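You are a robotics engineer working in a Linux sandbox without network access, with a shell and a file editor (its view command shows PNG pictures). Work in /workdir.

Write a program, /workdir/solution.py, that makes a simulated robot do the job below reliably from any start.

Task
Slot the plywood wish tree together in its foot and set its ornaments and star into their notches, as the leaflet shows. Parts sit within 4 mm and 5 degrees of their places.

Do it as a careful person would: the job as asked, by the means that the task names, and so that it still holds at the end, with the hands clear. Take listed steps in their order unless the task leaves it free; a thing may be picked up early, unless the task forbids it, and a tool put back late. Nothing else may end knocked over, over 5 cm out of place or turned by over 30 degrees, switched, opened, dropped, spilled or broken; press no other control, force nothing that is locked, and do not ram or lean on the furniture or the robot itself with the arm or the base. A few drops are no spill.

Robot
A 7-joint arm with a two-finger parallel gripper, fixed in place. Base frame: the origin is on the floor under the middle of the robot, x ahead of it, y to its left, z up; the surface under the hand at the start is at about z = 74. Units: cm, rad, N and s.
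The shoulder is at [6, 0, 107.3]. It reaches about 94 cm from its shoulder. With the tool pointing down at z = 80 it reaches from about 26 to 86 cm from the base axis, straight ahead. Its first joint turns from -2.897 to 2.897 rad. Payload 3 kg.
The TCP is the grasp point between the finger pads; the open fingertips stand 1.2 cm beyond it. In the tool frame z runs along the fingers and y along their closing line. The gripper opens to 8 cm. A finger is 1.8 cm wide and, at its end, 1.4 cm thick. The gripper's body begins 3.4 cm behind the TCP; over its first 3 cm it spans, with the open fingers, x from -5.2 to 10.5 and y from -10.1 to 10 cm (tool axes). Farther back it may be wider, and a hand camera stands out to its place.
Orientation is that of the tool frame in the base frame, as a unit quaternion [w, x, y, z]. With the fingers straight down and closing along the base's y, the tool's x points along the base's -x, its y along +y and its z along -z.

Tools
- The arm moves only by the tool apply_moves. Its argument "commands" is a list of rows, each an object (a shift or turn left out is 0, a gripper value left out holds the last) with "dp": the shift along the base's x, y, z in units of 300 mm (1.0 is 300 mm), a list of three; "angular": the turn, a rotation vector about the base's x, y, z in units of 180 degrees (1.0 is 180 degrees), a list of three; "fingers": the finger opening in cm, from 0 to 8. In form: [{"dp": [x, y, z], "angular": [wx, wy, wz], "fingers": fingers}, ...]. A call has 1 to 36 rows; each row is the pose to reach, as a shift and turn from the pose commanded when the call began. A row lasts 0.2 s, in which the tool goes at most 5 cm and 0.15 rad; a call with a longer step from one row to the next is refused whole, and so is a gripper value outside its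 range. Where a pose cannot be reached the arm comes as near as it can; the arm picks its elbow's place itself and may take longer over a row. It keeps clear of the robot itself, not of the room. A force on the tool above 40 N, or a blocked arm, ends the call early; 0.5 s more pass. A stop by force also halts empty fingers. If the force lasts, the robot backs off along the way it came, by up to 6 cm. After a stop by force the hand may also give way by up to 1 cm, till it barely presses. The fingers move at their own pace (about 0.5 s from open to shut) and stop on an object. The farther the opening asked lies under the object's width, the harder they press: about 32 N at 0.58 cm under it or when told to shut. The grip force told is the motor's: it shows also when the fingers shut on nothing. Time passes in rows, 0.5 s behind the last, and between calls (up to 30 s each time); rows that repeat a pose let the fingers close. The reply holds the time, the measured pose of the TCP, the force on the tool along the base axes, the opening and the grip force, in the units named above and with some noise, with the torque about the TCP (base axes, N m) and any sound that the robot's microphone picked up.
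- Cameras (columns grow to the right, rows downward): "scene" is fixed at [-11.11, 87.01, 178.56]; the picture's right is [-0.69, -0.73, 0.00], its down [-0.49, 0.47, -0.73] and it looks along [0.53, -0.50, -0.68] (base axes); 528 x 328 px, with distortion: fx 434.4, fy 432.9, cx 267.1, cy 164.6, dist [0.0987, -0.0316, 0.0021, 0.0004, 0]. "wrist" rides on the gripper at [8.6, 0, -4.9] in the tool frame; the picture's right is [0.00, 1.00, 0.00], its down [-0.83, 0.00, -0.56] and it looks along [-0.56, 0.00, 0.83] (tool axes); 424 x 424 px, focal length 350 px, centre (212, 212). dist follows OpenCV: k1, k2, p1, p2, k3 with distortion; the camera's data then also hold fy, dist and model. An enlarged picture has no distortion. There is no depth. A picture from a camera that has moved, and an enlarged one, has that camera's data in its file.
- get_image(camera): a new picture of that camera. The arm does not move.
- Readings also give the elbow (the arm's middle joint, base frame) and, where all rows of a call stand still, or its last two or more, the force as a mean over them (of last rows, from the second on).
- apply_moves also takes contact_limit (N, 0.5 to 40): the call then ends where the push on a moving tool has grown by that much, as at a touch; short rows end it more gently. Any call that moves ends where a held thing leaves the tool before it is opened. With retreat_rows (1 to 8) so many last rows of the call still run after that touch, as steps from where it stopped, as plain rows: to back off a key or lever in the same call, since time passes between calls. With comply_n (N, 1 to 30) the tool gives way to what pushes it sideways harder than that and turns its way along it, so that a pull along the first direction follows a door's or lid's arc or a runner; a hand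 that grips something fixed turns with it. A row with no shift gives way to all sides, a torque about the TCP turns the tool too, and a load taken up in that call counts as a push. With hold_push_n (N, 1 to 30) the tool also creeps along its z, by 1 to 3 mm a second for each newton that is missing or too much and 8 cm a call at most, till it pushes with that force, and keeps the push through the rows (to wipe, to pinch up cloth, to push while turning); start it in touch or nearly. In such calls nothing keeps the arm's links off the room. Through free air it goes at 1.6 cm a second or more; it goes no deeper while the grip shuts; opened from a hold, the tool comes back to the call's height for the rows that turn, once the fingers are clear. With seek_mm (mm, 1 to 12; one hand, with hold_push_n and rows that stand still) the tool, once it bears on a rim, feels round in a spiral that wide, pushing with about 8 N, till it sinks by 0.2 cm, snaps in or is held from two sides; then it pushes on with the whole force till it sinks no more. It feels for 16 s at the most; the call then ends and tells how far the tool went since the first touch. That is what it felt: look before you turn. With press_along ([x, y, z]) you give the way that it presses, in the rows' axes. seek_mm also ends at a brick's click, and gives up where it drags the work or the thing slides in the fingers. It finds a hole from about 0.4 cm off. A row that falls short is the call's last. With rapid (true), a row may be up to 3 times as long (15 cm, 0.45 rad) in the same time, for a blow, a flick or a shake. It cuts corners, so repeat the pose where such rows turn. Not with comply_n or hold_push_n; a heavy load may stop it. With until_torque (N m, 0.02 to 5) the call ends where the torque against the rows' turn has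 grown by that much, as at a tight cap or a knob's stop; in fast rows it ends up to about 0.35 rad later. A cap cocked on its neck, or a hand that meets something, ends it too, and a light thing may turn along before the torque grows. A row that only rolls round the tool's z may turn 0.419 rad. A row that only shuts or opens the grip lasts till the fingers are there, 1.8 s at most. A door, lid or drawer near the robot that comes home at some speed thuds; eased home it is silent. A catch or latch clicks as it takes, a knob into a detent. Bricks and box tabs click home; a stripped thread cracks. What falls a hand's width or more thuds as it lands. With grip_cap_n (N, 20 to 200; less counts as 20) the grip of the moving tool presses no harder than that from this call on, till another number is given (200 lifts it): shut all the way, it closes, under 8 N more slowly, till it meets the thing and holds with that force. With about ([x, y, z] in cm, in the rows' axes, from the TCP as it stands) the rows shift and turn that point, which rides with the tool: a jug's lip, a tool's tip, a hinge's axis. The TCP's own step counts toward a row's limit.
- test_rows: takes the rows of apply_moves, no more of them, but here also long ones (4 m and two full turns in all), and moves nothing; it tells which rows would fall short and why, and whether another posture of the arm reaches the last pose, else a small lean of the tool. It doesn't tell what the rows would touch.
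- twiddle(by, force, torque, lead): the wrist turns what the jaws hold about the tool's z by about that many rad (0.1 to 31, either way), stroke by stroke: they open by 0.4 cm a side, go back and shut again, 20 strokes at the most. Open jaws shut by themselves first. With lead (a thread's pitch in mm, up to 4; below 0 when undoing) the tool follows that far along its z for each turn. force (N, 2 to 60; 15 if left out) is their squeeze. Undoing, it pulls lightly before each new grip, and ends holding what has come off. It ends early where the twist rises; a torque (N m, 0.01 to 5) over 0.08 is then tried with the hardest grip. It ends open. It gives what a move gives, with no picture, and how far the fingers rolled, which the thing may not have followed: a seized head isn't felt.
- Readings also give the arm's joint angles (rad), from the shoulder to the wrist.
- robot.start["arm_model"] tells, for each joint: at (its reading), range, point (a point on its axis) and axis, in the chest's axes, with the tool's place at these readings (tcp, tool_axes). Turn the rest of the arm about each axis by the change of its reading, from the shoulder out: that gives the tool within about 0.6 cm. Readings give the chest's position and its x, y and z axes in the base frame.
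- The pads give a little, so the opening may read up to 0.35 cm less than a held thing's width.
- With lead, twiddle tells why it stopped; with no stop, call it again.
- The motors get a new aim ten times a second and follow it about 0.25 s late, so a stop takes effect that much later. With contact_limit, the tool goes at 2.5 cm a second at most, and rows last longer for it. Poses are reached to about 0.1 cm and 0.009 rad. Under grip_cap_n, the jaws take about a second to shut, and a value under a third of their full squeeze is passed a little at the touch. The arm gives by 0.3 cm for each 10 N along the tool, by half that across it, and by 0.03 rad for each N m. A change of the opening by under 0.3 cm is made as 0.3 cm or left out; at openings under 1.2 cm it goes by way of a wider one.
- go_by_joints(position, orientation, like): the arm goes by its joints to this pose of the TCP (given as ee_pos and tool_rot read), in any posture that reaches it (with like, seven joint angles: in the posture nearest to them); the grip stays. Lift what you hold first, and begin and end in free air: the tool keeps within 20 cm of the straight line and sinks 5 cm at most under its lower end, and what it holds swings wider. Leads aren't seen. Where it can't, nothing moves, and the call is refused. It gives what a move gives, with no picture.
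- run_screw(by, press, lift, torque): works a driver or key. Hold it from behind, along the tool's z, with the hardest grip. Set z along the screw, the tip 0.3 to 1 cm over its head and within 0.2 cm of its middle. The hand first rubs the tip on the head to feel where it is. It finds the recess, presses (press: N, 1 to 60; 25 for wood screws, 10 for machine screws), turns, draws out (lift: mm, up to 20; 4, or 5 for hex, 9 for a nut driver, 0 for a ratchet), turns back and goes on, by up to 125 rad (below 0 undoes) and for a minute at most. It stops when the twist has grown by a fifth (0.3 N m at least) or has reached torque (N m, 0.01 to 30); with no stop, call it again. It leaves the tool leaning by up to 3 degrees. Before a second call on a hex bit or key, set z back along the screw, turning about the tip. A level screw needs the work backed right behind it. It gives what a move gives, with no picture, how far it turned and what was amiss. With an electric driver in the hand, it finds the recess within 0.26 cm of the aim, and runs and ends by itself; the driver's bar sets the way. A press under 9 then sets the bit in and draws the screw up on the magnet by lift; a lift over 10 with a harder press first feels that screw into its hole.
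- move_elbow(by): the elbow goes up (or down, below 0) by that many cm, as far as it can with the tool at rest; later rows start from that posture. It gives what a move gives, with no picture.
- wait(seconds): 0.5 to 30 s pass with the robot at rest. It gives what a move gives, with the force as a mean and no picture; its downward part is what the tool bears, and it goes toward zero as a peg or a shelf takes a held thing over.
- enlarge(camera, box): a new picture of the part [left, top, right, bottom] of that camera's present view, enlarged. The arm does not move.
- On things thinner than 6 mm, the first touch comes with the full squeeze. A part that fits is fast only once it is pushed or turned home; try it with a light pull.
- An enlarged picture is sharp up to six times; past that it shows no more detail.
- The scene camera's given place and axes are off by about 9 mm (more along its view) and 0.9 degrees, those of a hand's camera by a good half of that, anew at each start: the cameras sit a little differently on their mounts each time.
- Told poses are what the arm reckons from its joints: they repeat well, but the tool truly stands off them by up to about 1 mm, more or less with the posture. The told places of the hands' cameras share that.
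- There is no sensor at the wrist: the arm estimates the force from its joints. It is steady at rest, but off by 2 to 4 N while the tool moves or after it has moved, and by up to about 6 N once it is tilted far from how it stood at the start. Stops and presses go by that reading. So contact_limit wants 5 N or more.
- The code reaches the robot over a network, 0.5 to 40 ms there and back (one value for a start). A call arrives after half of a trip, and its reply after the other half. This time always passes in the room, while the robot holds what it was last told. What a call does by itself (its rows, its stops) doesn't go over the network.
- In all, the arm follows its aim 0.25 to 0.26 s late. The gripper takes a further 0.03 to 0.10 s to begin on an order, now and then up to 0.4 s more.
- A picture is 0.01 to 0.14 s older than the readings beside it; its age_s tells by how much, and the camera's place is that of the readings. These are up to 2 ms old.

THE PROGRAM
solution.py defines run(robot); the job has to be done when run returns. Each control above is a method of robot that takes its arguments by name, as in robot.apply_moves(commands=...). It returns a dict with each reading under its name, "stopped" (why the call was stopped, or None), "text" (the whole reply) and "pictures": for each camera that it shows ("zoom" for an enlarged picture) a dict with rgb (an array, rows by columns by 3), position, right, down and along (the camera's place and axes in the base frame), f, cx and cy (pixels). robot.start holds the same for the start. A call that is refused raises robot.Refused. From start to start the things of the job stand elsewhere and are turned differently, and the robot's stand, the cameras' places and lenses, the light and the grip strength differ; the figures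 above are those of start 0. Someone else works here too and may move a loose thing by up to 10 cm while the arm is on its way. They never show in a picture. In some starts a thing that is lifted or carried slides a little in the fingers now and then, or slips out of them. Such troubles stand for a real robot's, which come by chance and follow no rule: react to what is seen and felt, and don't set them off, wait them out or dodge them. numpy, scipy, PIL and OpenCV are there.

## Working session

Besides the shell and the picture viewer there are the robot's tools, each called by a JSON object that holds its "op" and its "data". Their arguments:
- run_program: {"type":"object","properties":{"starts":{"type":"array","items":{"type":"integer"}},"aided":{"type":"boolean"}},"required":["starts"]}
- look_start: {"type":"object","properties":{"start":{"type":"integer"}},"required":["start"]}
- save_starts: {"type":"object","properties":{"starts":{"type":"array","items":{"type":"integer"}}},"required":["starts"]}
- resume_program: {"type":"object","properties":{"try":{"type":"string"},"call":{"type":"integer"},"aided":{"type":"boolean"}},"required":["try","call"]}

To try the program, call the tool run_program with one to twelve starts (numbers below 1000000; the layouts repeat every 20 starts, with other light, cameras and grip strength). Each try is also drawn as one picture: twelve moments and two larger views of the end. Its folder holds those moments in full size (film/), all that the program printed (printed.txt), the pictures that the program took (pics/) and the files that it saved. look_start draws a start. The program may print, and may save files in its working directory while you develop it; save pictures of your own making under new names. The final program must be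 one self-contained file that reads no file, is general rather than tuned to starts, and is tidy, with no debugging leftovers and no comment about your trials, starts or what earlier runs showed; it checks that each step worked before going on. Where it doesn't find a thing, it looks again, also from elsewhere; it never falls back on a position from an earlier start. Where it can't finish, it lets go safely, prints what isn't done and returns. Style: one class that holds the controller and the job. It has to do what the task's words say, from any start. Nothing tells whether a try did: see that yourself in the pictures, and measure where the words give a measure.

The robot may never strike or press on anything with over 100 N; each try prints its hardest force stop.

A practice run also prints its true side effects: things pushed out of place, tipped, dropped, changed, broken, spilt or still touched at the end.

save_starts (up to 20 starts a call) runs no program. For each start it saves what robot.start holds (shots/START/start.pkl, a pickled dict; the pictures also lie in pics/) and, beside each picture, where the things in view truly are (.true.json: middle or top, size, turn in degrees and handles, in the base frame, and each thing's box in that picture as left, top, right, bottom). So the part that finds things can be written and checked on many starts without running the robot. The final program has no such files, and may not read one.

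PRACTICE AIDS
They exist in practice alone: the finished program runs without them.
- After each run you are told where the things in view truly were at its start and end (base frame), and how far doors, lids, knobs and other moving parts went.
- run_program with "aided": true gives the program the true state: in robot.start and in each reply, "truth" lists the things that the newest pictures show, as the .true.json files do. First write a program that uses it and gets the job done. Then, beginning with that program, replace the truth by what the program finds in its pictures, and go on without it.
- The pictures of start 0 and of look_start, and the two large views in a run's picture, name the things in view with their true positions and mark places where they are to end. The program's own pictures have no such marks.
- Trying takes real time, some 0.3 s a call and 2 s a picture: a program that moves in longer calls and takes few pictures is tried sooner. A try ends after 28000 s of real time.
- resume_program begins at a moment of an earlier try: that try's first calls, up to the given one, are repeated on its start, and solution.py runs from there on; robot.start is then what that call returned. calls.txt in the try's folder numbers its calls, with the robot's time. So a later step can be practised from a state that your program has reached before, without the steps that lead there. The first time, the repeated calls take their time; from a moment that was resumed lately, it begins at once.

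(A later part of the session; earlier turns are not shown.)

```bash
cd /workdir && ls && wc -l dev/*.py && cat dev/build.sh && cat dev/p1_head.py
```

```text
dev
pics
runs
shots
solution.py
start0
    47 dev/base.py
    15 dev/bias.py
     3 dev/collect.py
  1747 dev/core.py
    27 dev/crops.py
     7 dev/ed.py
    53 dev/explore1.py
    16 dev/hand.py
    11 dev/mont.py
    35 dev/off.py
   258 dev/p0_arm.py
   312 dev/p1_head.py
   257 dev/p2_vision.py
   920 dev/p3_job.py
    11 dev/reach.py
    27 dev/rect.py
    18 dev/rf.py
    10 dev/rf2.py
    11 dev/seatoff.py
    67 dev/sim.py
    10 dev/sinks.py
    14 dev/slips.py
    18 dev/state.py
    14 dev/stats.py
    19 dev/story.py
    10 dev/t1.py
     8 dev/t2.py
     8 dev/t3.py
    35 dev/t4.py
    17 dev/t5.py
    79 dev/tail.py
    30 dev/vw.py
     7 dev/z.py
  4121 total
cd /workdir; cat dev/p1_head.py dev/p0_arm.py dev/p2_vision.py dev/p3_job.py > dev/core.py
if [ "$1" = final ]; then cp dev/core.py solution.py; else cat dev/core.py dev/tail.py > solution.py; [ -n "$1" ] && echo "DROPS, NDROPS, SEED = $1" >> solution.py; fi
python3 -c "import solution" && wc -l solution.py
"""Slots the plywood wish tree together and sets its ornaments and star, as the leaflet shows.

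Every thing is a flat slab of known outline. The wrist camera finds a slab by its colour and
measures it by laying the outline on the picture's edges: on the table, in the hand and on the
tree. Parts are held by their cut edges, which keeps the wide hand off the tree and turns their
face to the camera. The tree is turned on the table to bring its far branches within reach.

Units are cm and rad; poses are 4 x 4 matrices in the base frame. In a part's own frame x runs
across it, y up from its lower end and z out of its face.
"""
from contextlib import suppress
from itertools import chain, islice, product
from types import SimpleNamespace

import cv2
import numpy as np
from scipy.optimize import least_squares
from scipy.spatial.transform import Rotation

UP = np.array([0.0, 0.0, 1.0])
SDF_CELL = 0.05


def pose(position=(0, 0, 0), rotation=np.eye(3)):
    result = np.eye(4)
    result[:3, :3], result[:3, 3] = rotation, position
    return result


def turn(axis, angle):
    return pose(rotation=Rotation.from_euler(axis, angle).as_matrix())


def inverse(frame):
    return pose(-frame[:3, :3].T @ frame[:3, 3], frame[:3, :3].T)


def apply(frame, points):
    return np.asarray(points, float) @ frame[:3, :3].T + frame[:3, 3]


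def rotation_vector(matrix):
    return Rotation.from_matrix(matrix[:3, :3]).as_rotvec()


def rotation_matrix(vector):
    return cv2.Rodrigues(np.asarray(vector, float))[0]


def shifted(frame, shift):
    return pose(shift) @ frame


def wrap(angle):
    return (angle + np.pi) % (2 * np.pi) - np.pi


def bearing(vector):
    return np.arctan2(vector[1], vector[0])


def mirrored(half):
    """The closed outline of a symmetric part from its right half, listed from the bottom up."""
    return half + [(-x, y) for x, y in reversed(half)]


def rectangle(width, height):
    return mirrored([(width / 2, -height / 2), (width / 2, height / 2)])


def slab(thickness, *loops, grain=0.5):
    """A flat shape from its outline (anticlockwise) and holes (clockwise).

    It holds points and outward normals along the rim, points inside the face, a cloud of
    surface points about `grain` apart, and a grid of signed distances to the outline.
    """
    loops = [np.array(loop, float) for loop in loops]
    rim, normals = [], []
    for loop in loops:
        for start, end in zip(loop, np.roll(loop, -1, axis=0)):
            length = np.linalg.norm(end - start)
            count = max(1, int(length / (grain / 5)))
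            for share in (np.arange(count) + 0.5) / count if length > 0.12 else ():
                rim.append(start + share * (end - start))
                normals.append(np.array([end[1] - start[1], start[0] - end[0]]) / length)
    rim, corner = np.array(rim), loops[0].min(0) - 3
    face = np.zeros(((loops[0].max(0) + 3 - corner) / SDF_CELL).astype(int)[::-1], np.uint8)
    cv2.fillPoly(face, [np.round((loop - corner) / SDF_CELL).astype(np.int32) for loop in loops], 1)
    distance = SDF_CELL * (cv2.distanceTransform(1 - face, cv2.DIST_L2, 5)
                           - cv2.distanceTransform(face, cv2.DIST_L2, 5))
    stride = int(grain / SDF_CELL)
    inner = np.argwhere(distance[::stride, ::stride] < -0.2)[:, ::-1] * stride * SDF_CELL + corner
    wall = np.vstack([rim[::5], *loops])
    layers = np.linspace(-0.5, 0.5, int(thickness / grain) + 2) * thickness
    cloud = [np.c_[points, np.full(len(points), z)]
             for points, heights in ((wall, layers), (inner[::2], layers[[0, -1]])) for z in heights]
    centre = np.append(inner.mean(0), 0)
    return SimpleNamespace(half=thickness / 2, outline=loops[0], rim=rim, normals=np.array(normals),
                           inner=inner, cloud=np.vstack(cloud), distance=distance, corner=corner,
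                           centre=centre, radius=np.linalg.norm(wall - centre[:2], axis=1).max())


def outline_distance(shape, points):
    """Signed distance of points (x, y in the shape's frame) from its outline; below 0 inside."""
    cells = np.round((points[..., :2] - shape.corner) / SDF_CELL)
    within = np.clip(cells, 0, np.array(shape.distance.shape[::-1]) - 1).astype(int)
    return (shape.distance[within[..., 1], within[..., 0]]
            + SDF_CELL * np.linalg.norm(cells - within, axis=-1))


def thin_out(count, most):
    return np.unique(np.linspace(0, count - 1, min(count, most)).astype(int))


def colour_code(rgb):
    """Red against green, green against blue, and brightness, all on a log scale."""
    logs = np.log(rgb + 8)
    return np.stack([logs[..., 0] - logs[..., 1], logs[..., 1] - logs[..., 2], logs.mean(-1)], -1)


def likeness(codes, colour, tolerance):
    return np.exp(-0.5 * (((codes - colour) / tolerance) ** 2).sum(-1))


def sample(image, pixels):
    pixels = np.nan_to_num(pixels).astype(np.float32)
    return cv2.remap(image, pixels[..., 0], pixels[..., 1], cv2.INTER_LINEAR)


# The kit. Both panels share their lower branches; each half outline starts on the middle line.
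PLY = 0.6
LOWER_TIERS = [(10.8, 2.7), (10.8, 5.48), (9.73, 5.67), (9.53, 5.4), (9.53, 4.6), (8.87, 4.6), (8.87, 5.43),
               (8.6, 5.86), (7.8, 6.0), (4.4, 9.0), (7.2, 8.5), (7.2, 11.2)]
TOP_TIER = [(4.3, 11.7), (2.0, 14.2), (3.8, 13.9)]
ORNAMENT_SLOT = [(0.33, 1.3), (0.33, 0.32), (0.54, 0)]
OUTLINES = {
    'light': [(3.8, 0), (4.0, 0.33), (4.0, 3.58), *LOWER_TIERS, (6.12, 11.39), (5.93, 11.12), (5.93, 10.3),
              (5.27, 10.3), (5.27, 11.14), (5.02, 11.57), *TOP_TIER, (1.3, 16.6), (0.53, 16.6),
              (0.33, 16.28), (0.33, 9.2)],
    'dark': [(0.33, 9.22), (0.33, 0.37), (0.53, 0), (2.4, 0), (2.6, 0.35), (2.6, 3.6), *LOWER_TIERS, *TOP_TIER,
             (1.1, 18.0), (1.1, 20.3), (0.53, 20.3), (0.33, 19.98), (0.33, 19.2)],
    'ball': [*ORNAMENT_SLOT, (0.98, 0.1), (1.47, 0.47), (1.82, 0.93), (2.02, 1.41), (2.08, 1.93), (2.0, 2.6),
             (1.61, 3.32), (1.07, 3.76), (0.5, 4.0), (0.5, 4.5)],
    'bell': [*ORNAMENT_SLOT, (2.1, 0), (2.1, 0.4), (1.6, 1.1), (1.4, 2.8), (1.1, 3.5), (0.4, 3.9), (0.4, 4.5)],
    'parcel': [*ORNAMENT_SLOT, (1.7, 0), (1.7, 3.2), (0.5, 3.2), (1.3, 3.8), (1.0, 4.4), (0, 3.8)],
    'star': [(0.33, 2.0), (0.33, 1.0), (0.53, 0.72), (0.53, 0.57), (1.46, 0), (1.91, 0), (1.44, 1.97),
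             (2.85, 3.18), (2.85, 3.51), (0.89, 3.66), (0.14, 5.47)],
}
CROSS = mirrored([(0.34, -2.68), (0.34, -0.34), (4.08, -0.34), (4.08, 0.34), (0.34, 0.34), (0.34, 2.68)])
SHAPES = {kind: slab(PLY, mirrored(half), grain=0.5 if kind in ('light', 'dark') else 0.25)
          for kind, half in OUTLINES.items()}
SHAPES.update(foot=slab(2.6, rectangle(14, 14), CROSS[::-1]), holder=slab(2.4, rectangle(12, 7)),
              long_rack=slab(1.6, rectangle(26.4, 4.5)), short_rack=slab(1.6, rectangle(19.8, 4.5)),
              leaflet=slab(0.2, rectangle(42, 29.7), grain=2.0))

PANELS = 'light', 'dark'
ORNAMENTS = 'ball', 'bell', 'star', 'parcel'
RACK_SLOTS = {'long_rack': (-9.9, -3.3, 3.3, 9.9), 'short_rack': (-6.6, 0, 6.6)}


def new_thing(kind, place):
    return SimpleNamespace(kind=kind, shape=SHAPES[kind], pose=place, quality=0.0, stand=None)


def middle_of(thing):
    return apply(thing.pose, thing.shape.centre)


def among(thing, group):
    return any(thing is member for member in group)


# Face colours as colour codes less the table's, with their tolerances.
WOOD = (0.02, 0.16, 0.35), (0.1, 0.1, 0.2)
COLOURS = {'light': ((-0.44, 0.63, -0.3), (0.16, 0.25, 1)), 'dark': ((-0.76, 0.29, -0.9), (0.22, 0.2, 1)),
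           'ball': ((1.2, 0.1, -0.8), (0.4, 0.3, 1)), 'bell': ((-0.62, -0.68, -0.55), (0.25, 0.3, 1)),
           'star': ((0.15, 1.27, -0.3), (0.15, 0.4, 1)), 'parcel': ((-0.1, -0.08, 0.4), (0.06, 0.07, 0.3)),
           'leaflet': ((-0.14, -0.13, 0.55), (0.08, 0.08, 0.25)),
           'foot': WOOD, 'holder': WOOD, 'long_rack': WOOD, 'short_rack': WOOD}
SHADES = {'parcel': (0.6, 1.2, 1.9)}  # The white parcel is all but the table's colour when in the shade.

# Ways to rest: the ranges of the face's slope, of the turn in its plane and of the height over the table.
FLAT = (0, 0), (0, 0), (0, 0)
STANDING = (np.pi / 2, np.pi / 2), (0, 0), (0.75, 0.75)
LEANING = (1.1, 1.1), (0, 0), (0, 0)
FALLEN = (0, 1.6), (-np.pi, np.pi), (0, 2.6)

# How far a fit may shift and turn a thing, along and about the axes that are given with it.
ON_TABLE = 2, 2, 1, 0.01, 0.01, 0.3
UPRIGHT = 2, 2, 0.5, 0.02, 0.02, 0.3
FREE = 2, 2, 2, 0.3, 0.3, 0.3
IN_SLOT = 0.4, 0.4, 0.15, 0.04, 0.04, 0.08
IN_HAND = 0.5, 0.2, 0.5, 0.05, 0.1, 0.015
LYING = 1, 1, 0.03, 0.005, 0.005, 0.3
IN_SEAT = 0.5, 0.5, 0.5, 0.1, 0.1, 0.1
SWUNG = 2, 2, 0.15, 0.003, 0.003, 0.3
NUDGED = 1, 1, 0.1, 0.002, 0.002, 0.05
SLID = 1, 0.4, 1, 0.2, 0.2, 0.05

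# The hand, in the tool frame.
FINGER = slab(1.85, [(0, -3.4), (2.6, -3.4), (2.6, -2.3), (1.48, -0.55), (1.48, 1.2), (0, 1.2)], grain=0.3)
SIDE_ON = turn('x', np.pi / 2)
HAND = [(slab(20.5, mirrored([(3, -10.5), (2.5, -8), (1.85, -3.4)]), grain=1.0), SIDE_ON),
        (slab(2.8, [(-5.2, -8.2), (3, -10), (9, -8.4), (11, -6.9), (9.5, -4.8), (7.5, -6.1), (0, -4.4),
                    (-5.2, -4.4)], grain=0.7), SIDE_ON),
        (slab(3.5, [(8.8 * np.cos(a), 8.8 * np.sin(a)) for a in np.arange(12) * np.pi / 6], grain=1.5),
         pose((0, 0, -12.75))),
        (slab(14, [(5.5 * np.cos(a), 5.5 * np.sin(a)) for a in np.arange(12) * np.pi / 6], grain=1.5),
         pose((0, 0, -21)))]
PADDING = 0.5
WRIST_BENDS = 0.2, -0.4  # A straight wrist may flip over, so it is kept bent unless there is no other way.
DOWNWARD = turn('y', np.pi)
CAMERA_PITCH = 0.6
ACROSS = turn('y', np.pi / 2)
FACES = np.eye(4), turn('y', np.pi)

# Points on the finger pads (tool x, z) that a grip may use.
MIDDLE, TIP, CORNER = (0, 0.33), (0, 1.2), (-0.78, 1.06)
BEFORE_FACE = pose(rotation=[[0, -1, 0], [0, 0, -1], [1, 0, 0]])


def new_grip(tool, width, opening, shallow=False, rock=np.eye(4)):
    """A hold: the tool's pose on the part as it is taken, and as it is carried after the lift.

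    A shallow hold reaches down to whatever the part lies on.
    """
    return SimpleNamespace(tool=tool, carried=tool, lift=2.5, width=width, opening=opening,
                           shallow=shallow, rock=rock)


def grips(height, pad, width, opening, tilts, rocks=(0,)):
    """Holds on a part's cut edges: the pads' point lies at the height and the camera is before the face.

    The hand leans toward the face by a tilt. A rock leans it sideways, and the part follows as the
    fingers close. Both are in degrees.
    """
    point = pose((0, height, 0))
    return [new_grip(point @ turn('x', np.radians(tilt)) @ BEFORE_FACE @ pose((-pad[0], 0, -pad[1])),
                     width, opening, pad is CORNER, point @ turn('z', np.radians(rock)) @ inverse(point))
            for rock, tilt in product(rocks, tilts)]


def lying_grips(*places):
    """Slanted holds on a lying part, at a height and width each, from which it can still be set in."""
    return [grip for height, width in places
            for grip in grips(height, CORNER, width, min(8, width + 1), (50, 60))]


def hanging_grip():
    """A hold from above on a lying panel's top branches, about which it swings down as it is lifted."""
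    taken, carried = grips(13.9, (0, 0.9), 7.55, 8, (90, 36))
    taken.shallow, taken.carried, taken.lift = True, carried.tool, 16
    return taken


# The holds from which each part can be set in, in order of preference. A bell's tapering body would
# be squeezed out of the fingers, so it is held by its cap.
ROCKS = 8, -8, 15, -15
GRIPS = {
    'light': grips(13.9, MIDDLE, 7.55, 8, (10, 20, 28, 36, 45, 52)) + [hanging_grip()],
    'dark': grips(19.15, MIDDLE, 2.2, 4, (0, 10, 20, 30, 40)) + [hanging_grip()],
    'ball': grips(2.15, MIDDLE, 4.15, 5.2, (30, 36)) + grips(4.07, TIP, 1.0, 2.2, (18, 26))
            + grips(4.17, TIP, 1.0, 2.2, (18,), ROCKS) + lying_grips((1.95, 4.15)),
    'bell': grips(3.98, TIP, 0.8, 2.2, (18, 26)) + grips(4.08, TIP, 0.8, 2.2, (18,), ROCKS)
            + lying_grips((0.3, 4.2), (4.45, 0.8)),
    'parcel': grips(2.6, MIDDLE, 3.4, 4.2, (25, 18, 32)) + grips(2.6, MIDDLE, 3.4, 3.9, (25, 18))
              + lying_grips((2.3, 3.4)),
    'star': grips(3.35, MIDDLE, 5.7, 6.5, (10, 0, 20, 30)) + lying_grips((3.35, 5.7)),
}

# Pairs of opposite edges by which a fallen part can be moved: middle (x, y), direction in degrees, width.
BRANCH_ENDS = [(-10.3, 4.15, 90, 2.85), (10.3, 4.15, 90, 2.85)]
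PINCHES = {
    'light': [(0, 13.9, 0, 7.55), *BRANCH_ENDS],
    'dark': [(0, 2.6, 0, 5.2), (0, 19.15, 0, 2.2), (0, 13.9, 0, 7.55), *BRANCH_ENDS],
    'ball': [(0, 1.95, 0, 4.15), (0, 2.25, 90, 4.5), (0, 1.95, 25, 4.15), (0, 1.95, -25, 4.15)],
    'bell': [(0, 2.25, 90, 4.5), (0, 0.2, 0, 4.2), (0, 4.8, 0, 0.8)],
    'parcel': [(0, 2.0, 0, 3.4), (0, 2.2, 90, 4.35), (0, 0.6, 0, 3.4)],
    'star': [(0, 3.35, 0, 5.7), (0, 2.9, 90, 5.15), (0.85, 2.73, 108, 5.7), (-0.85, 2.73, 72, 5.7),
             (0.52, 1.72, 36, 5.7), (-0.52, 1.72, 144, 5.7)],
}


# How the hand may lean from straight down, about its y and x, to shove a fallen part.
LEANS = (0, 0), (0.35, 0), (-0.35, 0), (0, 0.35), (0, -0.35), (-0.7, 0), (-0.35, 0.3), (-0.35, -0.3), (-1.0, 0)


def turning_grip(top, tilt):
    """A hold on both faces of a panel's top, which does not twist out of the fingers."""
    return new_grip(pose((0, top - 2.1, 0)) @ ACROSS @ turn('x', np.radians(tilt)) @ BEFORE_FACE, PLY, 2.4)


def star_of_shifts(*lengths):
    return [np.zeros(3)] + [length * turn('z', k * np.pi / 4)[:3, 0] for length in lengths for k in range(8)]


# How the hand may step aside as it rises, a fallen part be shoved, and the tree be slid as it is turned.
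SIDEWAYS = star_of_shifts(6)
PULLS = star_of_shifts(5)[1:]
SHIFTS = star_of_shifts(1.5, 3, 4.5)

# The leaflet's steps. A seat: the part, its pose on the foot, and the heights above that from which
# it is lined up, one for each slot that it has to enter on its way down.
ON_FOOT = {'light': pose((0, 0, -0.3)) @ SIDE_ON, 'dark': pose((0, 0, -0.3)) @ SIDE_ON @ ACROSS}
STEPS = [
    [('light', ON_FOOT['light'], (2.9,))],
    [('dark', ON_FOOT['dark'], (17.9, 10.5, 8.7, 2.9))],
    [(kind, ON_FOOT[panel] @ pose((x, 3.3, 0)) @ ACROSS, (3.5,))
     for kind, panel in (('bell', 'dark'), ('ball', 'light')) for x in (-9.2, 9.2)],
    [('parcel', ON_FOOT['light'] @ pose((x, 9.0, 0)) @ ACROSS, (3.5,)) for x in (-5.6, 5.6)],
    [('star', ON_FOOT['dark'] @ pose((0, 17.2, 0)) @ ACROSS, (4.0,))],
]
```

```bash
cd /workdir && cat dev/p0_arm.py
```

```text
class NoWay(RuntimeError):
    """The arm cannot get to a pose, or not in the posture that it has."""


class WishTree:
    """The controller and the job. A step that fails raises RuntimeError and is taken up again."""

    def __init__(self, robot):
        self.robot, self.reading = robot, robot.start
        self.aim = self.tool()
        self.opening = 8.0

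        model = robot.start['arm_model']
        chest = pose(robot.start['chest position'], np.transpose(robot.start['chest axes']))
        self.rest_angles = np.array(model['at'])
        self.joint_axes = np.array(model['axis']) @ chest[:3, :3].T
        self.joint_points = apply(chest, model['point'])
        self.rest_tool = chest @ pose(model['tcp'], np.transpose(model['tool_axes']))
        self.joint_limits = np.transpose(model['range']) + [[0.12], [-0.12]]
        self.joint_limits[0, 3] = 0.72  # Below this the elbow is all but straight.
        self.shoulder, self.least_bend = self.joint_points[0], WRIST_BENDS[0]
        self.hand_cloud = np.vstack([apply(place, shape.cloud) for shape, place in HAND])

        self.camera_in_tool = inverse(self.aim) @ self.camera_pose(robot.start['pictures']['wrist'])
        self.camera_error = np.eye(4)
        self.table, self.table_tint = 74.0, None
        self.random = np.random.default_rng(0)

        self.things, self.overview, self.foot = [], [], None
        self.held = self.in_hand = self.grip = None
        self.trouble_spot, self.tree_in_doubt = None, False
        self.homes, self.tried_grips = {}, []
        self.steps = [[SimpleNamespace(kind=kind, offset=offset, gates=gates, on_tree=True,
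                                       part=None, checked=False)
                       for kind, offset, gates in step] for step in STEPS]
        self.seats = list(chain(*self.steps))

    # ------------------------------------------------------------------ the arm

    def tool(self):
        w, x, y, z = self.reading['tool_rot']
        return pose(self.reading['ee_pos'], Rotation.from_quat([x, y, z, w]).as_matrix())

    def azimuth(self, point):
        return bearing(point - self.shoulder)

    def stance(self, tool):
        """A tool pose as position, lean from straight down, and heading within the wrist's range."""
        axis = np.cross(-UP, tool[:3, 2])
        lean = axis / (np.linalg.norm(axis) + 1e-9) * np.arccos(np.clip(-tool[2, 2], -1, 1))
        middle = self.azimuth(tool[:3, 3]) + np.pi / 4
        return np.r_[tool[:3, 3], lean, middle + wrap(bearing(rotation_matrix(-lean) @ -tool[:3, 0]) - middle)]

    def awkwardness(self, tool):
        """How far the hand is turned from looking away from the robot."""
        return abs(self.stance(tool)[6] - self.azimuth(tool[:3, 3]) - 0.3)

    def forward(self, angles):
        """The tool's pose at these joint angles, and each joint's axis and a point on it."""
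        frame, axes, points = np.eye(4), [], []
        for angle, axis, point in zip(angles - self.rest_angles, self.joint_axes, self.joint_points):
            axes.append(frame[:3, :3] @ axis)
            points.append(apply(frame, point))
            rotation = rotation_matrix(axis * angle)
            frame = frame @ pose(point - rotation @ point, rotation)
        return frame @ self.rest_tool, axes, points

    def posture(self, tool):
        """Plain joint angles that reach the pose with room to spare, or None."""
        ahead = self.azimuth(tool[:3, 3])
        slack = 0.06 * bool(self.held)  # A part seldom sits in the fingers quite as planned.
        limits = self.joint_limits + [[-slack], [slack]]
        angles = np.clip([ahead, 0.2, 0, 1.8, 0, 1.0, ahead - self.stance(tool)[6]], *limits)
        for _ in range(40):
            frame, axes, points = self.forward(angles)
            miss = np.r_[(tool - frame)[:3, 3] / 30, rotation_vector(tool[:3, :3] @ frame[:3, :3].T)]
            if np.linalg.norm(miss) < 0.002:
                return angles if angles[5] > self.least_bend - 3 * slack else None
            slopes = np.c_[np.cross(axes, frame[:3, 3] - points) / 30, axes]
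            step = slopes @ np.linalg.solve(slopes.T @ slopes + 0.001 * np.eye(6), miss)
            angles = np.clip(angles + step * min(1, 0.4 / np.abs(step).max()), *limits)
        return None

    def gap(self, points, padding, others):
        """The least distance between padded points and the things; 3 cm and more count alike."""
        least = 3.0
        for thing in others:
            local = apply(inverse(thing.pose), points)
            beyond = np.abs(local[:, 2]) - thing.shape.half
            near = (beyond < 4) & (np.abs(local - thing.shape.centre).max(1) < thing.shape.radius + 4)
            if near.any():
                sides = np.c_[outline_distance(thing.shape, local[near]), beyond[near]]
                distance = np.linalg.norm(np.maximum(sides, 0), axis=1) + np.minimum(sides.max(1), 0)
                least = min(least, (distance - padding[near]).min())
        return least

    def hand_points(self, opening, load=None):
        """Points in the tool frame on the hand and on a load that it holds, and the padding of each."""
        clouds = [apply(finger.pose, FINGER.cloud) for finger in self.fingers(np.eye(4), opening)]
        if load:
            clouds.append(apply(self.in_hand, load.shape.cloud))
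        points = np.vstack([self.hand_cloud, *clouds])
        return points, PADDING * (np.arange(len(points)) < len(self.hand_cloud))

    def clearance(self, tool, opening, spared=(), load=None):
        """How far the hand and its load keep off the table and all but the spared things."""
        points, padding = self.hand_points(opening, load)
        points = apply(tool, points)
        others = [thing for thing in self.things if thing is not load and not among(thing, spared)]
        return min((points[:, 2] - padding).min() - self.table, self.gap(points, padding, others))

    def line(self, start, goal, pace=4.0, short=False):
        """Poses, one a row, that ease from one pose to the other at up to `pace` cm a row.

        The hand turns within the wrist's range or, if so told, the short way round.
        """
        first = self.stance(start)
        change = self.stance(goal) - first
        if short:
            change[6] = wrap(change[6])
        turning = np.linalg.norm(change[3:6]) + abs(change[6])
        count = int(np.ceil(np.pi / 2 * max(np.linalg.norm(change[:3]) / pace, turning / 0.13, 1e-3)))
        stances = first + change * (1 - np.cos(np.arange(1, count + 1) * np.pi / count))[:, None] / 2
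        return [pose(s[:3], rotation_matrix(s[3:6])) @ turn('z', s[6]) @ DOWNWARD for s in stances]

    def rows(self, poses):
        rows, turned = [], np.zeros(3)
        for target in poses:
            short = rotation_vector(target @ inverse(self.aim)) / np.pi
            long = short * (1 - 2 / (np.linalg.norm(short) + 1e-9))
            turned = min(short, long, key=lambda vector: np.linalg.norm(vector - turned))
            rows.append({'dp': ((target - self.aim)[:3, 3] / 30).tolist(), 'angular': turned.tolist(),
                         'fingers': self.opening})
        return rows

    def arrive(self, goal):
        """Takes in the reply to a move; raises if the arm was stopped, fell short or lost its load."""
        off, stopped = inverse(goal) @ self.tool(), self.reading['stopped']
        astray = np.linalg.norm(off[:3, 3]) > 1.0 or np.linalg.norm(rotation_vector(off)) > 0.06
        self.aim = self.tool() if stopped or astray else goal
        if self.held:
            if stopped:  # Let the fingers settle before they are read.
                self.reading = self.robot.apply_moves(commands=self.rows([self.aim] * 3))
            self.held.pose = self.tool() @ self.in_hand
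            if self.reading['width'] < 0.4:
                self.lose(self.held)
        if stopped:
            raise RuntimeError(stopped)
        if astray:
            raise NoWay('the arm fell short of its pose')

    def follow(self, poses, rest=1):
        """Runs through the poses and rests at the last for so many rows."""
        poses = list(poses) + [poses[-1]] * rest
        for first in range(0, len(poses), 20):
            batch = poses[first:first + 20]
            self.reading = self.robot.apply_moves(commands=self.rows(batch))
            self.arrive(batch[-1])

    def move(self, goal, pace=1.0, rest=1):
        self.follow(self.line(self.aim, goal, pace, short=True), rest)

    def feel(self, poses, **control):
        """Runs through the poses under one of the robot's force controls, and eases off where that ends."""
        self.reading = self.robot.apply_moves(commands=self.rows(poses), **control)
        self.reading = self.robot.apply_moves(commands=self.rows([shifted(self.aim, 0.6 * UP)] * 3))
        self.aim = self.tool()

    def set_fingers(self, opening):
        self.opening = float(opening)
        self.follow([self.aim], rest=3)

    def drawn_in(self, tool, extra):
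        """The pose, drawn toward the shoulder as far as reaching it takes, and by `extra` more."""
        inward = np.append((self.shoulder - tool[:3, 3])[:2], 0)
        for distance in np.arange(0, np.linalg.norm(inward) - 32, 2.0):
            if self.posture(shifted(tool, inward / np.linalg.norm(inward) * distance)) is not None:
                return shifted(tool, inward / np.linalg.norm(inward) * (distance + extra))
        return tool

    def routes(self, goal):
        """Ways to the goal that keep clear of the known things, the plainest and lowest first."""
        opening = self.opening if self.held is None else self.reading['width']
        ends = [self.aim, goal]
        end_gaps = [self.clearance(end, opening, load=self.held) for end in ends]

        def clear(first, last, growth):
            return all(self.clearance(tool, opening, load=self.held)
                       >= min(1.5, *(gap - 0.3 + growth * np.linalg.norm((tool - end)[:3, 3])
                                     for gap, end in zip(end_gaps, ends)))
                       for tool in self.line(first, last, pace=2.5))

        if clear(*ends, 0.1):
            yield self.line(*ends)
        for extra, asides, growth in ((0, 1, 0.1), (5, 1, 0.1), (0, 9, 0.06), (12, 1, 0.1), (0, 9, 0.01)):
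            for level in (10, 15, 20, 26, 32, 38, 44):
                corners = []
                for end in ends:
                    rise = UP * max(0, self.table + level - end[2, 3])
                    options = (self.drawn_in(shifted(end, rise + aside), extra) for aside in SIDEWAYS[:asides])
                    corners += islice((corner for corner in options if clear(end, corner, growth)), 1)
                if len(corners) == 2 and clear(*corners, growth):
                    yield self.line(self.aim, corners[0]) + self.line(*corners) + self.line(corners[1], goal)

    def in_reach(self, poses):
        reply = self.robot.test_rows(commands=self.rows([poses[k] for k in thin_out(len(poses), 30)]))
        return 'fall short' not in reply['text']

    def perch(self, azimuth, heading, pitch=0.7):
        """A pose high over the table's near part, where the arm is free and at its ease."""
        return (pose(self.shoulder * (1, 1, 0)) @ turn('z', azimuth) @ pose((39, 0, self.table + 44))
                @ turn('z', heading - azimuth) @ turn('y', CAMERA_PITCH - pitch) @ DOWNWARD)

    def rise(self):
        """Takes the hand up into free air, by a way that the arm's present posture allows."""
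        above = self.perch(self.azimuth(self.aim[:3, 3]), self.stance(self.aim)[6])
        lifted = (shifted(self.aim, UP * (self.table + level - self.aim[2, 3]) + aside)
                  for level, aside in product((44, 36, 30), SIDEWAYS))
        for goal in chain([above], lifted):
            for route in islice(self.routes(goal), 2):
                if self.in_reach(route):
                    return self.follow(route)
        raise NoWay('no way up into free air')

    def unwind(self, goal):
        """Takes the arm high up, and there by its joints into the plainest posture over the goal."""
        with suppress(NoWay):
            self.rise()
        start, ahead = np.array(self.reading['joint angles']), self.azimuth(goal[:3, 3])
        plain = np.clip([ahead, -0.45, 0, 2.3, 0, 1.0, ahead - self.stance(goal)[6]], *self.joint_limits)
        shares = np.linspace(0, 1, int(np.abs(plain - start).max() / 0.5) + 2)[1:, None]
        for arch in 0, 0.3, 0.6:
            postures = start + shares * (plain - start) - arch * np.sin(np.pi * shares) * np.eye(7)[3]
            tools = [self.forward(angles)[0] for angles in postures]
            if all(tool[2, 3] > min(self.table + 35, self.aim[2, 3])
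                   and self.clearance(tool, 8, load=self.held) > 2.5 for tool in tools):
                with suppress(self.robot.Refused):
                    for angles, tool in zip(postures, tools):
                        x, y, z, w = Rotation.from_matrix(tool[:3, :3]).as_quat()
                        self.reading = self.robot.go_by_joints(position=tool[:3, 3].tolist(),
                                                               orientation=[w, x, y, z], like=angles.tolist())
                        self.arrive(tool)
                return

    def travel(self, goal, then=()):
        """Goes to the goal round the known things, in a posture that also reaches the poses `then`."""
        angles = self.reading['joint angles']
        twisted = not self.held and (abs(angles[2]) > 1.0 or angles[5] < 0.1)
        for attempt in range(3):
            if attempt or twisted:
                self.unwind(goal)
            route = next((way for way in islice(self.routes(goal), 10) if self.in_reach(way + list(then))), None)
            if route:
                with suppress(NoWay):
                    return self.follow(route, rest=2)
        raise NoWay('found no free way for the arm')
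```

```bash
cd /workdir && cat dev/p2_vision.py
```

```text
    # ------------------------------------------------------------------ seeing

    def camera_pose(self, picture):
        axes = np.c_[picture['right'], picture['down'], picture['along']]
        return pose(picture['position'], Rotation.from_matrix(axes).as_matrix())

    def make_view(self, picture):
        """A wrist picture with what is needed to measure in it."""
        camera = self.camera_pose(picture)
        tool = camera @ inverse(self.camera_in_tool)
        rgb = cv2.GaussianBlur(picture['rgb'].astype(np.float32), (0, 0), 0.6)
        if self.table_tint is None:
            codes = colour_code(rgb).reshape(-1, 3)
            self.table_tint = np.median(codes[(codes > (0.06, 0.06, 4.2)).all(1), :2], axis=0)
        return SimpleNamespace(rgb=rgb, camera=camera, tool=tool, f=picture['f'],
                               centre=np.array([picture['cx'], picture['cy']]) - 0.5,
                               fingers=self.fingers(tool, self.reading['width']))

    def fingers(self, tool, opening):
        side = pose((0, opening / 2, 0), [[0, 0, 1], [1, 0, 0], [0, 1, 0]])
        return [SimpleNamespace(shape=FINGER, pose=tool @ turn('z', angle) @ side) for angle in (0, np.pi)]

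    def eye(self, view):
        return view.camera @ self.camera_error

    def project(self, view, points):
        seen = apply(inverse(self.eye(view)), points)
        return view.centre + view.f * seen[..., :2] / np.maximum(seen[..., 2:], 0.1)

    def rays(self, view, pixels):
        return np.c_[(pixels - view.centre) / view.f, np.ones(len(pixels))] @ self.eye(view)[:3, :3].T

    def visible(self, view, points, own):
        """Which points lie in the picture with no other known thing in front of them."""
        pixels = self.project(view, points)
        seen = ((pixels > 5) & (pixels < np.array(view.rgb.shape[1::-1]) - 6)).all(1)
        for other in self.things + view.fingers:
            local = inverse(other.pose)
            origin = apply(local, self.eye(view)[:3, 3])
            ray = apply(local, points) - origin
            passing = np.linalg.norm(np.cross(ray, other.shape.centre - origin), axis=1)
            if other is not own and (passing < (other.shape.radius + 1) * np.linalg.norm(ray, axis=1)).any():
                faces = (other.shape.half + 0.12) * np.array([[-1], [1]])
                enter, leave = np.clip((faces - origin[2]) / (ray[:, 2] + 1e-9), 0, 1)
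                within = origin + np.linspace(enter, leave, 7)[..., None] * ray
                seen &= (enter == leave) | (outline_distance(other.shape, within) > 0.04).all(0)
        return seen

    def codes(self, view):
        """The view's colour codes less those of the table."""
        codes = colour_code(view.rgb) - np.append(self.table_tint, 0).astype(np.float32)
        table = np.abs(codes[..., :2]).max(-1) < 0.05
        codes[..., 2] -= np.median(codes[table, 2] if table.mean() > 0.1 else codes[..., 2])
        return codes

    def find_edges(self, thing, view, reach):
        """Looks up to `reach` to both sides of the thing's outline for the edge of its face.

        Gives the outline points in sight, their normals in the picture, the edge's offset along
        these in pixels (NaN where there is none) and the pixels per cm; None if too little shows.
        """
        shape = thing.shape
        sight = apply(inverse(thing.pose), self.eye(view)[:3, 3]) - shape.centre
        if abs(sight[2]) < 0.2 * np.linalg.norm(sight):
            return None

        def on_face(points, side=np.sign(sight[2])):
            return apply(thing.pose, np.c_[points, np.full(len(points), side * shape.half)])

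        deep = shape.inner[outline_distance(shape, shape.inner) < -min(reach, 0.1 * shape.radius)]
        inner = on_face(deep[thin_out(len(deep), 300)])
        inner = inner[self.visible(view, inner, thing)]
        chosen = np.flatnonzero(self.visible(view, on_face(shape.rim - 0.08 * shape.normals), thing))
        if len(inner) < 8 or len(chosen) < 15:
            return None
        chosen = chosen[thin_out(len(chosen), 300)]
        rim, normals = shape.rim[chosen], shape.normals[chosen]
        points = on_face(rim)
        pixels = self.project(view, points)
        along = self.project(view, on_face(rim + 0.01 * normals[:, ::-1] * (-1, 1))) - pixels
        along /= np.linalg.norm(along, axis=1, keepdims=True) + 1e-9
        outward = along[:, ::-1] * (1, -1) * -np.sign(sight[2])
        scale = view.f / np.linalg.norm(sight)

        colour, tolerance = map(np.array, COLOURS[thing.kind])
        codes = colour_code(sample(view.rgb, self.project(view, inner)[None])[0])
        fitting = likeness(codes[:, :2] - self.table_tint, colour[:2], np.maximum(tolerance[:2], 0.15)) > 0.15
        if fitting.mean() < 0.25:
            return points, outward, np.full(len(points), np.nan), scale
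        nearest = np.linalg.norm(points[:, None] - inner[fitting], axis=-1).argsort(1)[:, :15]
        colour = np.median(codes[fitting][nearest], axis=1, keepdims=True)

        span = max(reach * scale, 2.5)
        step = max(1.0, span / 16)
        offsets = np.arange(-np.ceil(span / step) - 3, np.ceil(span / step) + 4) * step
        line = pixels[:, None] + offsets[:, None] * outward[:, None]

        def scan(line):
            profile = np.mean([sample(view.rgb, line + side * along[:, None]) for side in (-1, 0, 1)], axis=0)
            codes = colour_code(profile)
            change = (((codes[:, 4:-2] - codes[:, 2:-4]) / tolerance) ** 2).sum(-1)
            return profile, likeness(codes, colour, tolerance * (1, 1, 1.5)), change / (change + 1.5)

        profile, alike, sharp = scan(line)
        score = (alike[:, :-6] + alike[:, 1:-5]) / 2 * sharp * (1 - 0.3 * np.abs(offsets[3:-3]) / span)
        if COLOURS[thing.kind] is WOOD:
            # A block's side wall looks like its top, so the top's edge needs the wall's edge behind it.
            wall = ((self.project(view, on_face(rim, -np.sign(sight[2]))) - pixels) * outward).sum(1)
            behind = scan(line + (wall[:, None] * outward)[:, None])[2]
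            score *= np.where(((wall > 1) & (wall < 2 * span + 2))[:, None], behind, 1)
        best = score.argmax(1)

        window = profile[np.arange(len(best))[:, None], best[:, None] + np.arange(1, 7)]
        opponent = window @ np.array([[1, 0, 0.12], [-1, 1, 0.12], [0, -1, 0.12]])
        departure = np.linalg.norm(opponent - opponent[:, :1], axis=-1)
        departure /= departure.max(1, keepdims=True) + 1e-6
        after = np.maximum((departure > 0.5).argmax(1), 1)
        low, high = (departure[np.arange(len(best)), after + k] for k in (-1, 0))
        found = offsets[best + after] + step * (0.5 - low) / np.maximum(high - low, 1e-6)
        return points, outward, np.where(score.max(1) > 0.12, found, np.nan), scale

    def fit(self, group, views, freedom, axes=np.eye(3), reach=0.8):
        """Moves the things, as one body, till their outlines lie on the edges in the views.

        Gives the share of the visible outline that was matched.
        """
        pivot = middle_of(group[0])
        frame = np.kron(np.eye(2), axes)
        stiffness = frame @ np.diag(np.power(freedom, -2.0)) @ frame.T
        moved, quality = np.zeros(6), 0.0
        for span in np.maximum(reach * np.array([1, 1, 0.6, 0.35, 0.2, 0.1, 0.05]), 0.06):
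            rows, shown = [np.zeros((0, 9))], 0
            for view in views:
                eye = self.eye(view)
                for edges in filter(None, (self.find_edges(thing, view, span) for thing in group)):
                    points, outward, miss, scale = edges
                    seen = apply(inverse(eye), points)
                    slope = np.c_[outward, -(outward * seen[:, :2]).sum(1) / seen[:, 2]]
                    slope = slope @ eye[:3, :3].T * view.f / seen[:, 2:]
                    limits = np.tile([max(0.4, 0.012 * scale), span * scale], (len(miss), 1))
                    rows.append(np.c_[slope, np.cross(points - pivot, slope), miss, limits][np.isfinite(miss)])
                    shown += len(miss)
            rows = np.vstack(rows)
            if len(rows) < 12:
                return 0.0
            slopes, (misses, noise, window) = rows[:, :6], rows[:, 6:].T
            step = np.zeros(6)
            for narrowing in (0.6, 0.4, 0.25, 0.15):
                width = np.maximum(2 * noise, narrowing * window)
                weighted = slopes.T * 0.15 / noise ** 2 / (1 + ((misses - slopes @ step) / width) ** 2) ** 2
                step = np.linalg.solve(weighted @ slopes + stiffness, weighted @ misses - stiffness @ moved)
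            motion = pose(pivot + step[:3], rotation_matrix(step[3:])) @ pose(-pivot)
            moved, pivot = moved + step, pivot + step[:3]
            for thing in group:
                thing.pose = motion @ thing.pose
            quality = (np.abs(misses - slopes @ step) < 3 * noise).sum() / shown
        return quality

    def in_sight(self, thing, view):
        edges = self.find_edges(thing, view, 0.1)
        return edges is not None and len(edges[0]) > 0.2 * min(300, len(thing.shape.rim))

    def solve_camera(self, foot, sightings, top):
        """Finds how the camera truly sits on the hand, from the foot's height and its pose in several views.

        A sighting is the camera's told pose, the foot's pose in it, and how doubtful that is. Gives the misfit.
        """
        self.table = top - 2 * foot.shape.half
        start = pose((*foot.pose[:2, 3], top - foot.shape.half)) @ turn('z', bearing(foot.pose[:3, 0]))

        def unpack(x):
            return pose(x[:3], rotation_matrix(x[3:6])), shifted(start, (*x[6:8], 0)) @ turn('z', x[8])

        def misfit(x):
            error, place = unpack(x)
            gaps = [(inverse(place) @ camera @ error @ seen, doubt) for camera, seen, doubt in sightings]
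            return np.concatenate([x[:6] / (0.6, 0.6, 1.2, 0.01, 0.01, 0.01),
                                   *(np.r_[gap[:3, 3] / 0.06, rotation_vector(gap) / 0.002] / doubt
                                     for gap, doubt in gaps)])

        solution = least_squares(misfit, np.zeros(9), loss='soft_l1', f_scale=1.5)
        self.camera_error, foot.pose = unpack(solution.x)
        return np.sqrt(np.mean(solution.fun ** 2))

    def guess_poses(self, kind, view, resting, near=None, taken=()):
        """Poses at which the kind's outline covers its colour in the view, the best first."""
        shape, eye = SHAPES[kind], self.eye(view)[:3, 3]
        codes, (hue, tolerance) = self.codes(view), COLOURS[kind]
        colour = np.max([likeness(codes, np.multiply(hue, shade), tolerance) for shade in SHADES.get(kind, [1])],
                        axis=0).astype(np.float32)
        for other in taken:
            rim = np.c_[other.shape.outline, np.zeros(len(other.shape.outline))]
            both = [self.project(view, apply(other.pose, rim + (0, 0, z * other.shape.half))) for z in (-1, 1)]
            cv2.fillPoly(colour, [np.clip(both[0], -999, 999).astype(np.int32)], 0)
            cv2.fillPoly(colour, [np.clip(both[1], -999, 999).astype(np.int32)], 0)
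        seeds = np.argwhere(cv2.blur(colour, (3, 3)) > 0.6)[:, ::-1]
        if len(seeds) < 20:
            return []
        random = self.random
        rim = thin_out(len(shape.rim), 50)
        margin = min(0.25 + 0.03 * shape.radius, 0.6) * shape.normals[rim]
        probes = np.vstack([shape.rim[rim] - margin, shape.inner[thin_out(len(shape.inner), 30)],
                            shape.rim[rim] + margin]) - shape.centre[:2]
        signs = np.where(np.arange(len(probes)) < len(probes) - len(rim), 1 / 80, -1 / 65)
        low, high = np.array([(-np.inf, np.inf)] * 3 + list(resting)).T

        def place(guesses):
            turns = Rotation.from_euler('ZXZ', guesses[:, 2:5]).as_matrix()
            depth = ((shape.outline - shape.centre[:2]) @ turns[:, 2, :2].T).min(0)
            face = shape.half * np.where(turns[:, 2, 2] > 0.8, 1, 0)
            height = self.table + guesses[:, 5] - depth + shape.half * np.abs(turns[:, 2, 2]) + face
            rays = self.rays(view, guesses[:, :2])
            centres = eye + rays * ((height - eye[2]) / np.minimum(rays[:, 2], -0.02))[:, None]
            return turns, centres

        count = 20000 if resting is FALLEN else 6000
        guesses = np.c_[seeds[random.integers(len(seeds), size=count)], random.uniform(-np.pi, np.pi, count),
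                        random.uniform(low[3:], high[3:], (count, 3))]
        if resting is FALLEN:
            guesses[::2, 3] *= 0.15
        for spread in (1, 0.6, 0.35, 0.2, 0):
            turns, centres = place(guesses)
            points = centres[:, None] + probes @ turns[:, :, :2].transpose(0, 2, 1)
            scores = sample(colour, self.project(view, points)) @ signs
            if near is not None:
                scores -= np.linalg.norm(centres[:, :2] - near[0][:2], axis=1) > near[1]
            order = np.argsort(-scores)
            if spread:
                cells = np.round(np.c_[centres[:, :2] / shape.radius * 3, guesses[:, 2] + guesses[:, 4]][order])
                kept = order[np.sort(np.unique(cells, axis=0, return_index=True)[1])[:40]]
                pixel = 0.15 * shape.radius * view.f / np.linalg.norm(centres[kept] - eye, axis=1)
                jitter = np.c_[pixel, pixel, np.tile([0.2, 0.15, 0.2, 0.5], (len(kept), 1))] * spread
                trials = guesses[kept] + jitter * random.normal(size=(60, len(kept), 6))
                guesses = np.clip(np.vstack([guesses[kept], *trials]), low, high)
        poses = []
        for k in order[scores[order] > max(0.15, 0.6 * scores.max())][:600]:
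            facing = np.sign(turns[k, :, 2] @ (eye - centres[k]))
            found = pose(centres[k], turns[k]) @ pose(-shape.centre - (0, 0, facing * shape.half))
            if all(np.linalg.norm(centres[k] - centre) > 0.5 * shape.radius
                   or abs(turns[k, :, 0] @ across) < 0.9 for _, centre, across in poses):
                poses.append((found, centres[k], turns[k, :, 0]))
        return [found for found, _, _ in poses[:4]]

    def detect(self, kind, view, resting, near=None):
        """The best match of the kind in the view that is not a thing known already, or None."""
        freedom = FREE if resting is FALLEN else UPRIGHT if resting is STANDING else ON_TABLE
        taken = [thing for thing in self.things
                 if COLOURS[thing.kind] == COLOURS[kind] or (kind, thing.kind) == ('parcel', 'leaflet')]
        best = None
        for guess in self.guess_poses(kind, view, resting, near, taken):
            thing = new_thing(kind, guess)
            thing.quality = self.fit([thing], [view], freedom, reach=0.25 + 0.05 * thing.shape.radius)
            rim = apply(thing.pose, np.c_[thing.shape.rim, np.full(len(thing.shape.rim), thing.shape.half)])
            if self.visible(view, rim, thing).mean() > 0.45 and (best is None or thing.quality > best.quality):
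                best = thing
        return best
```

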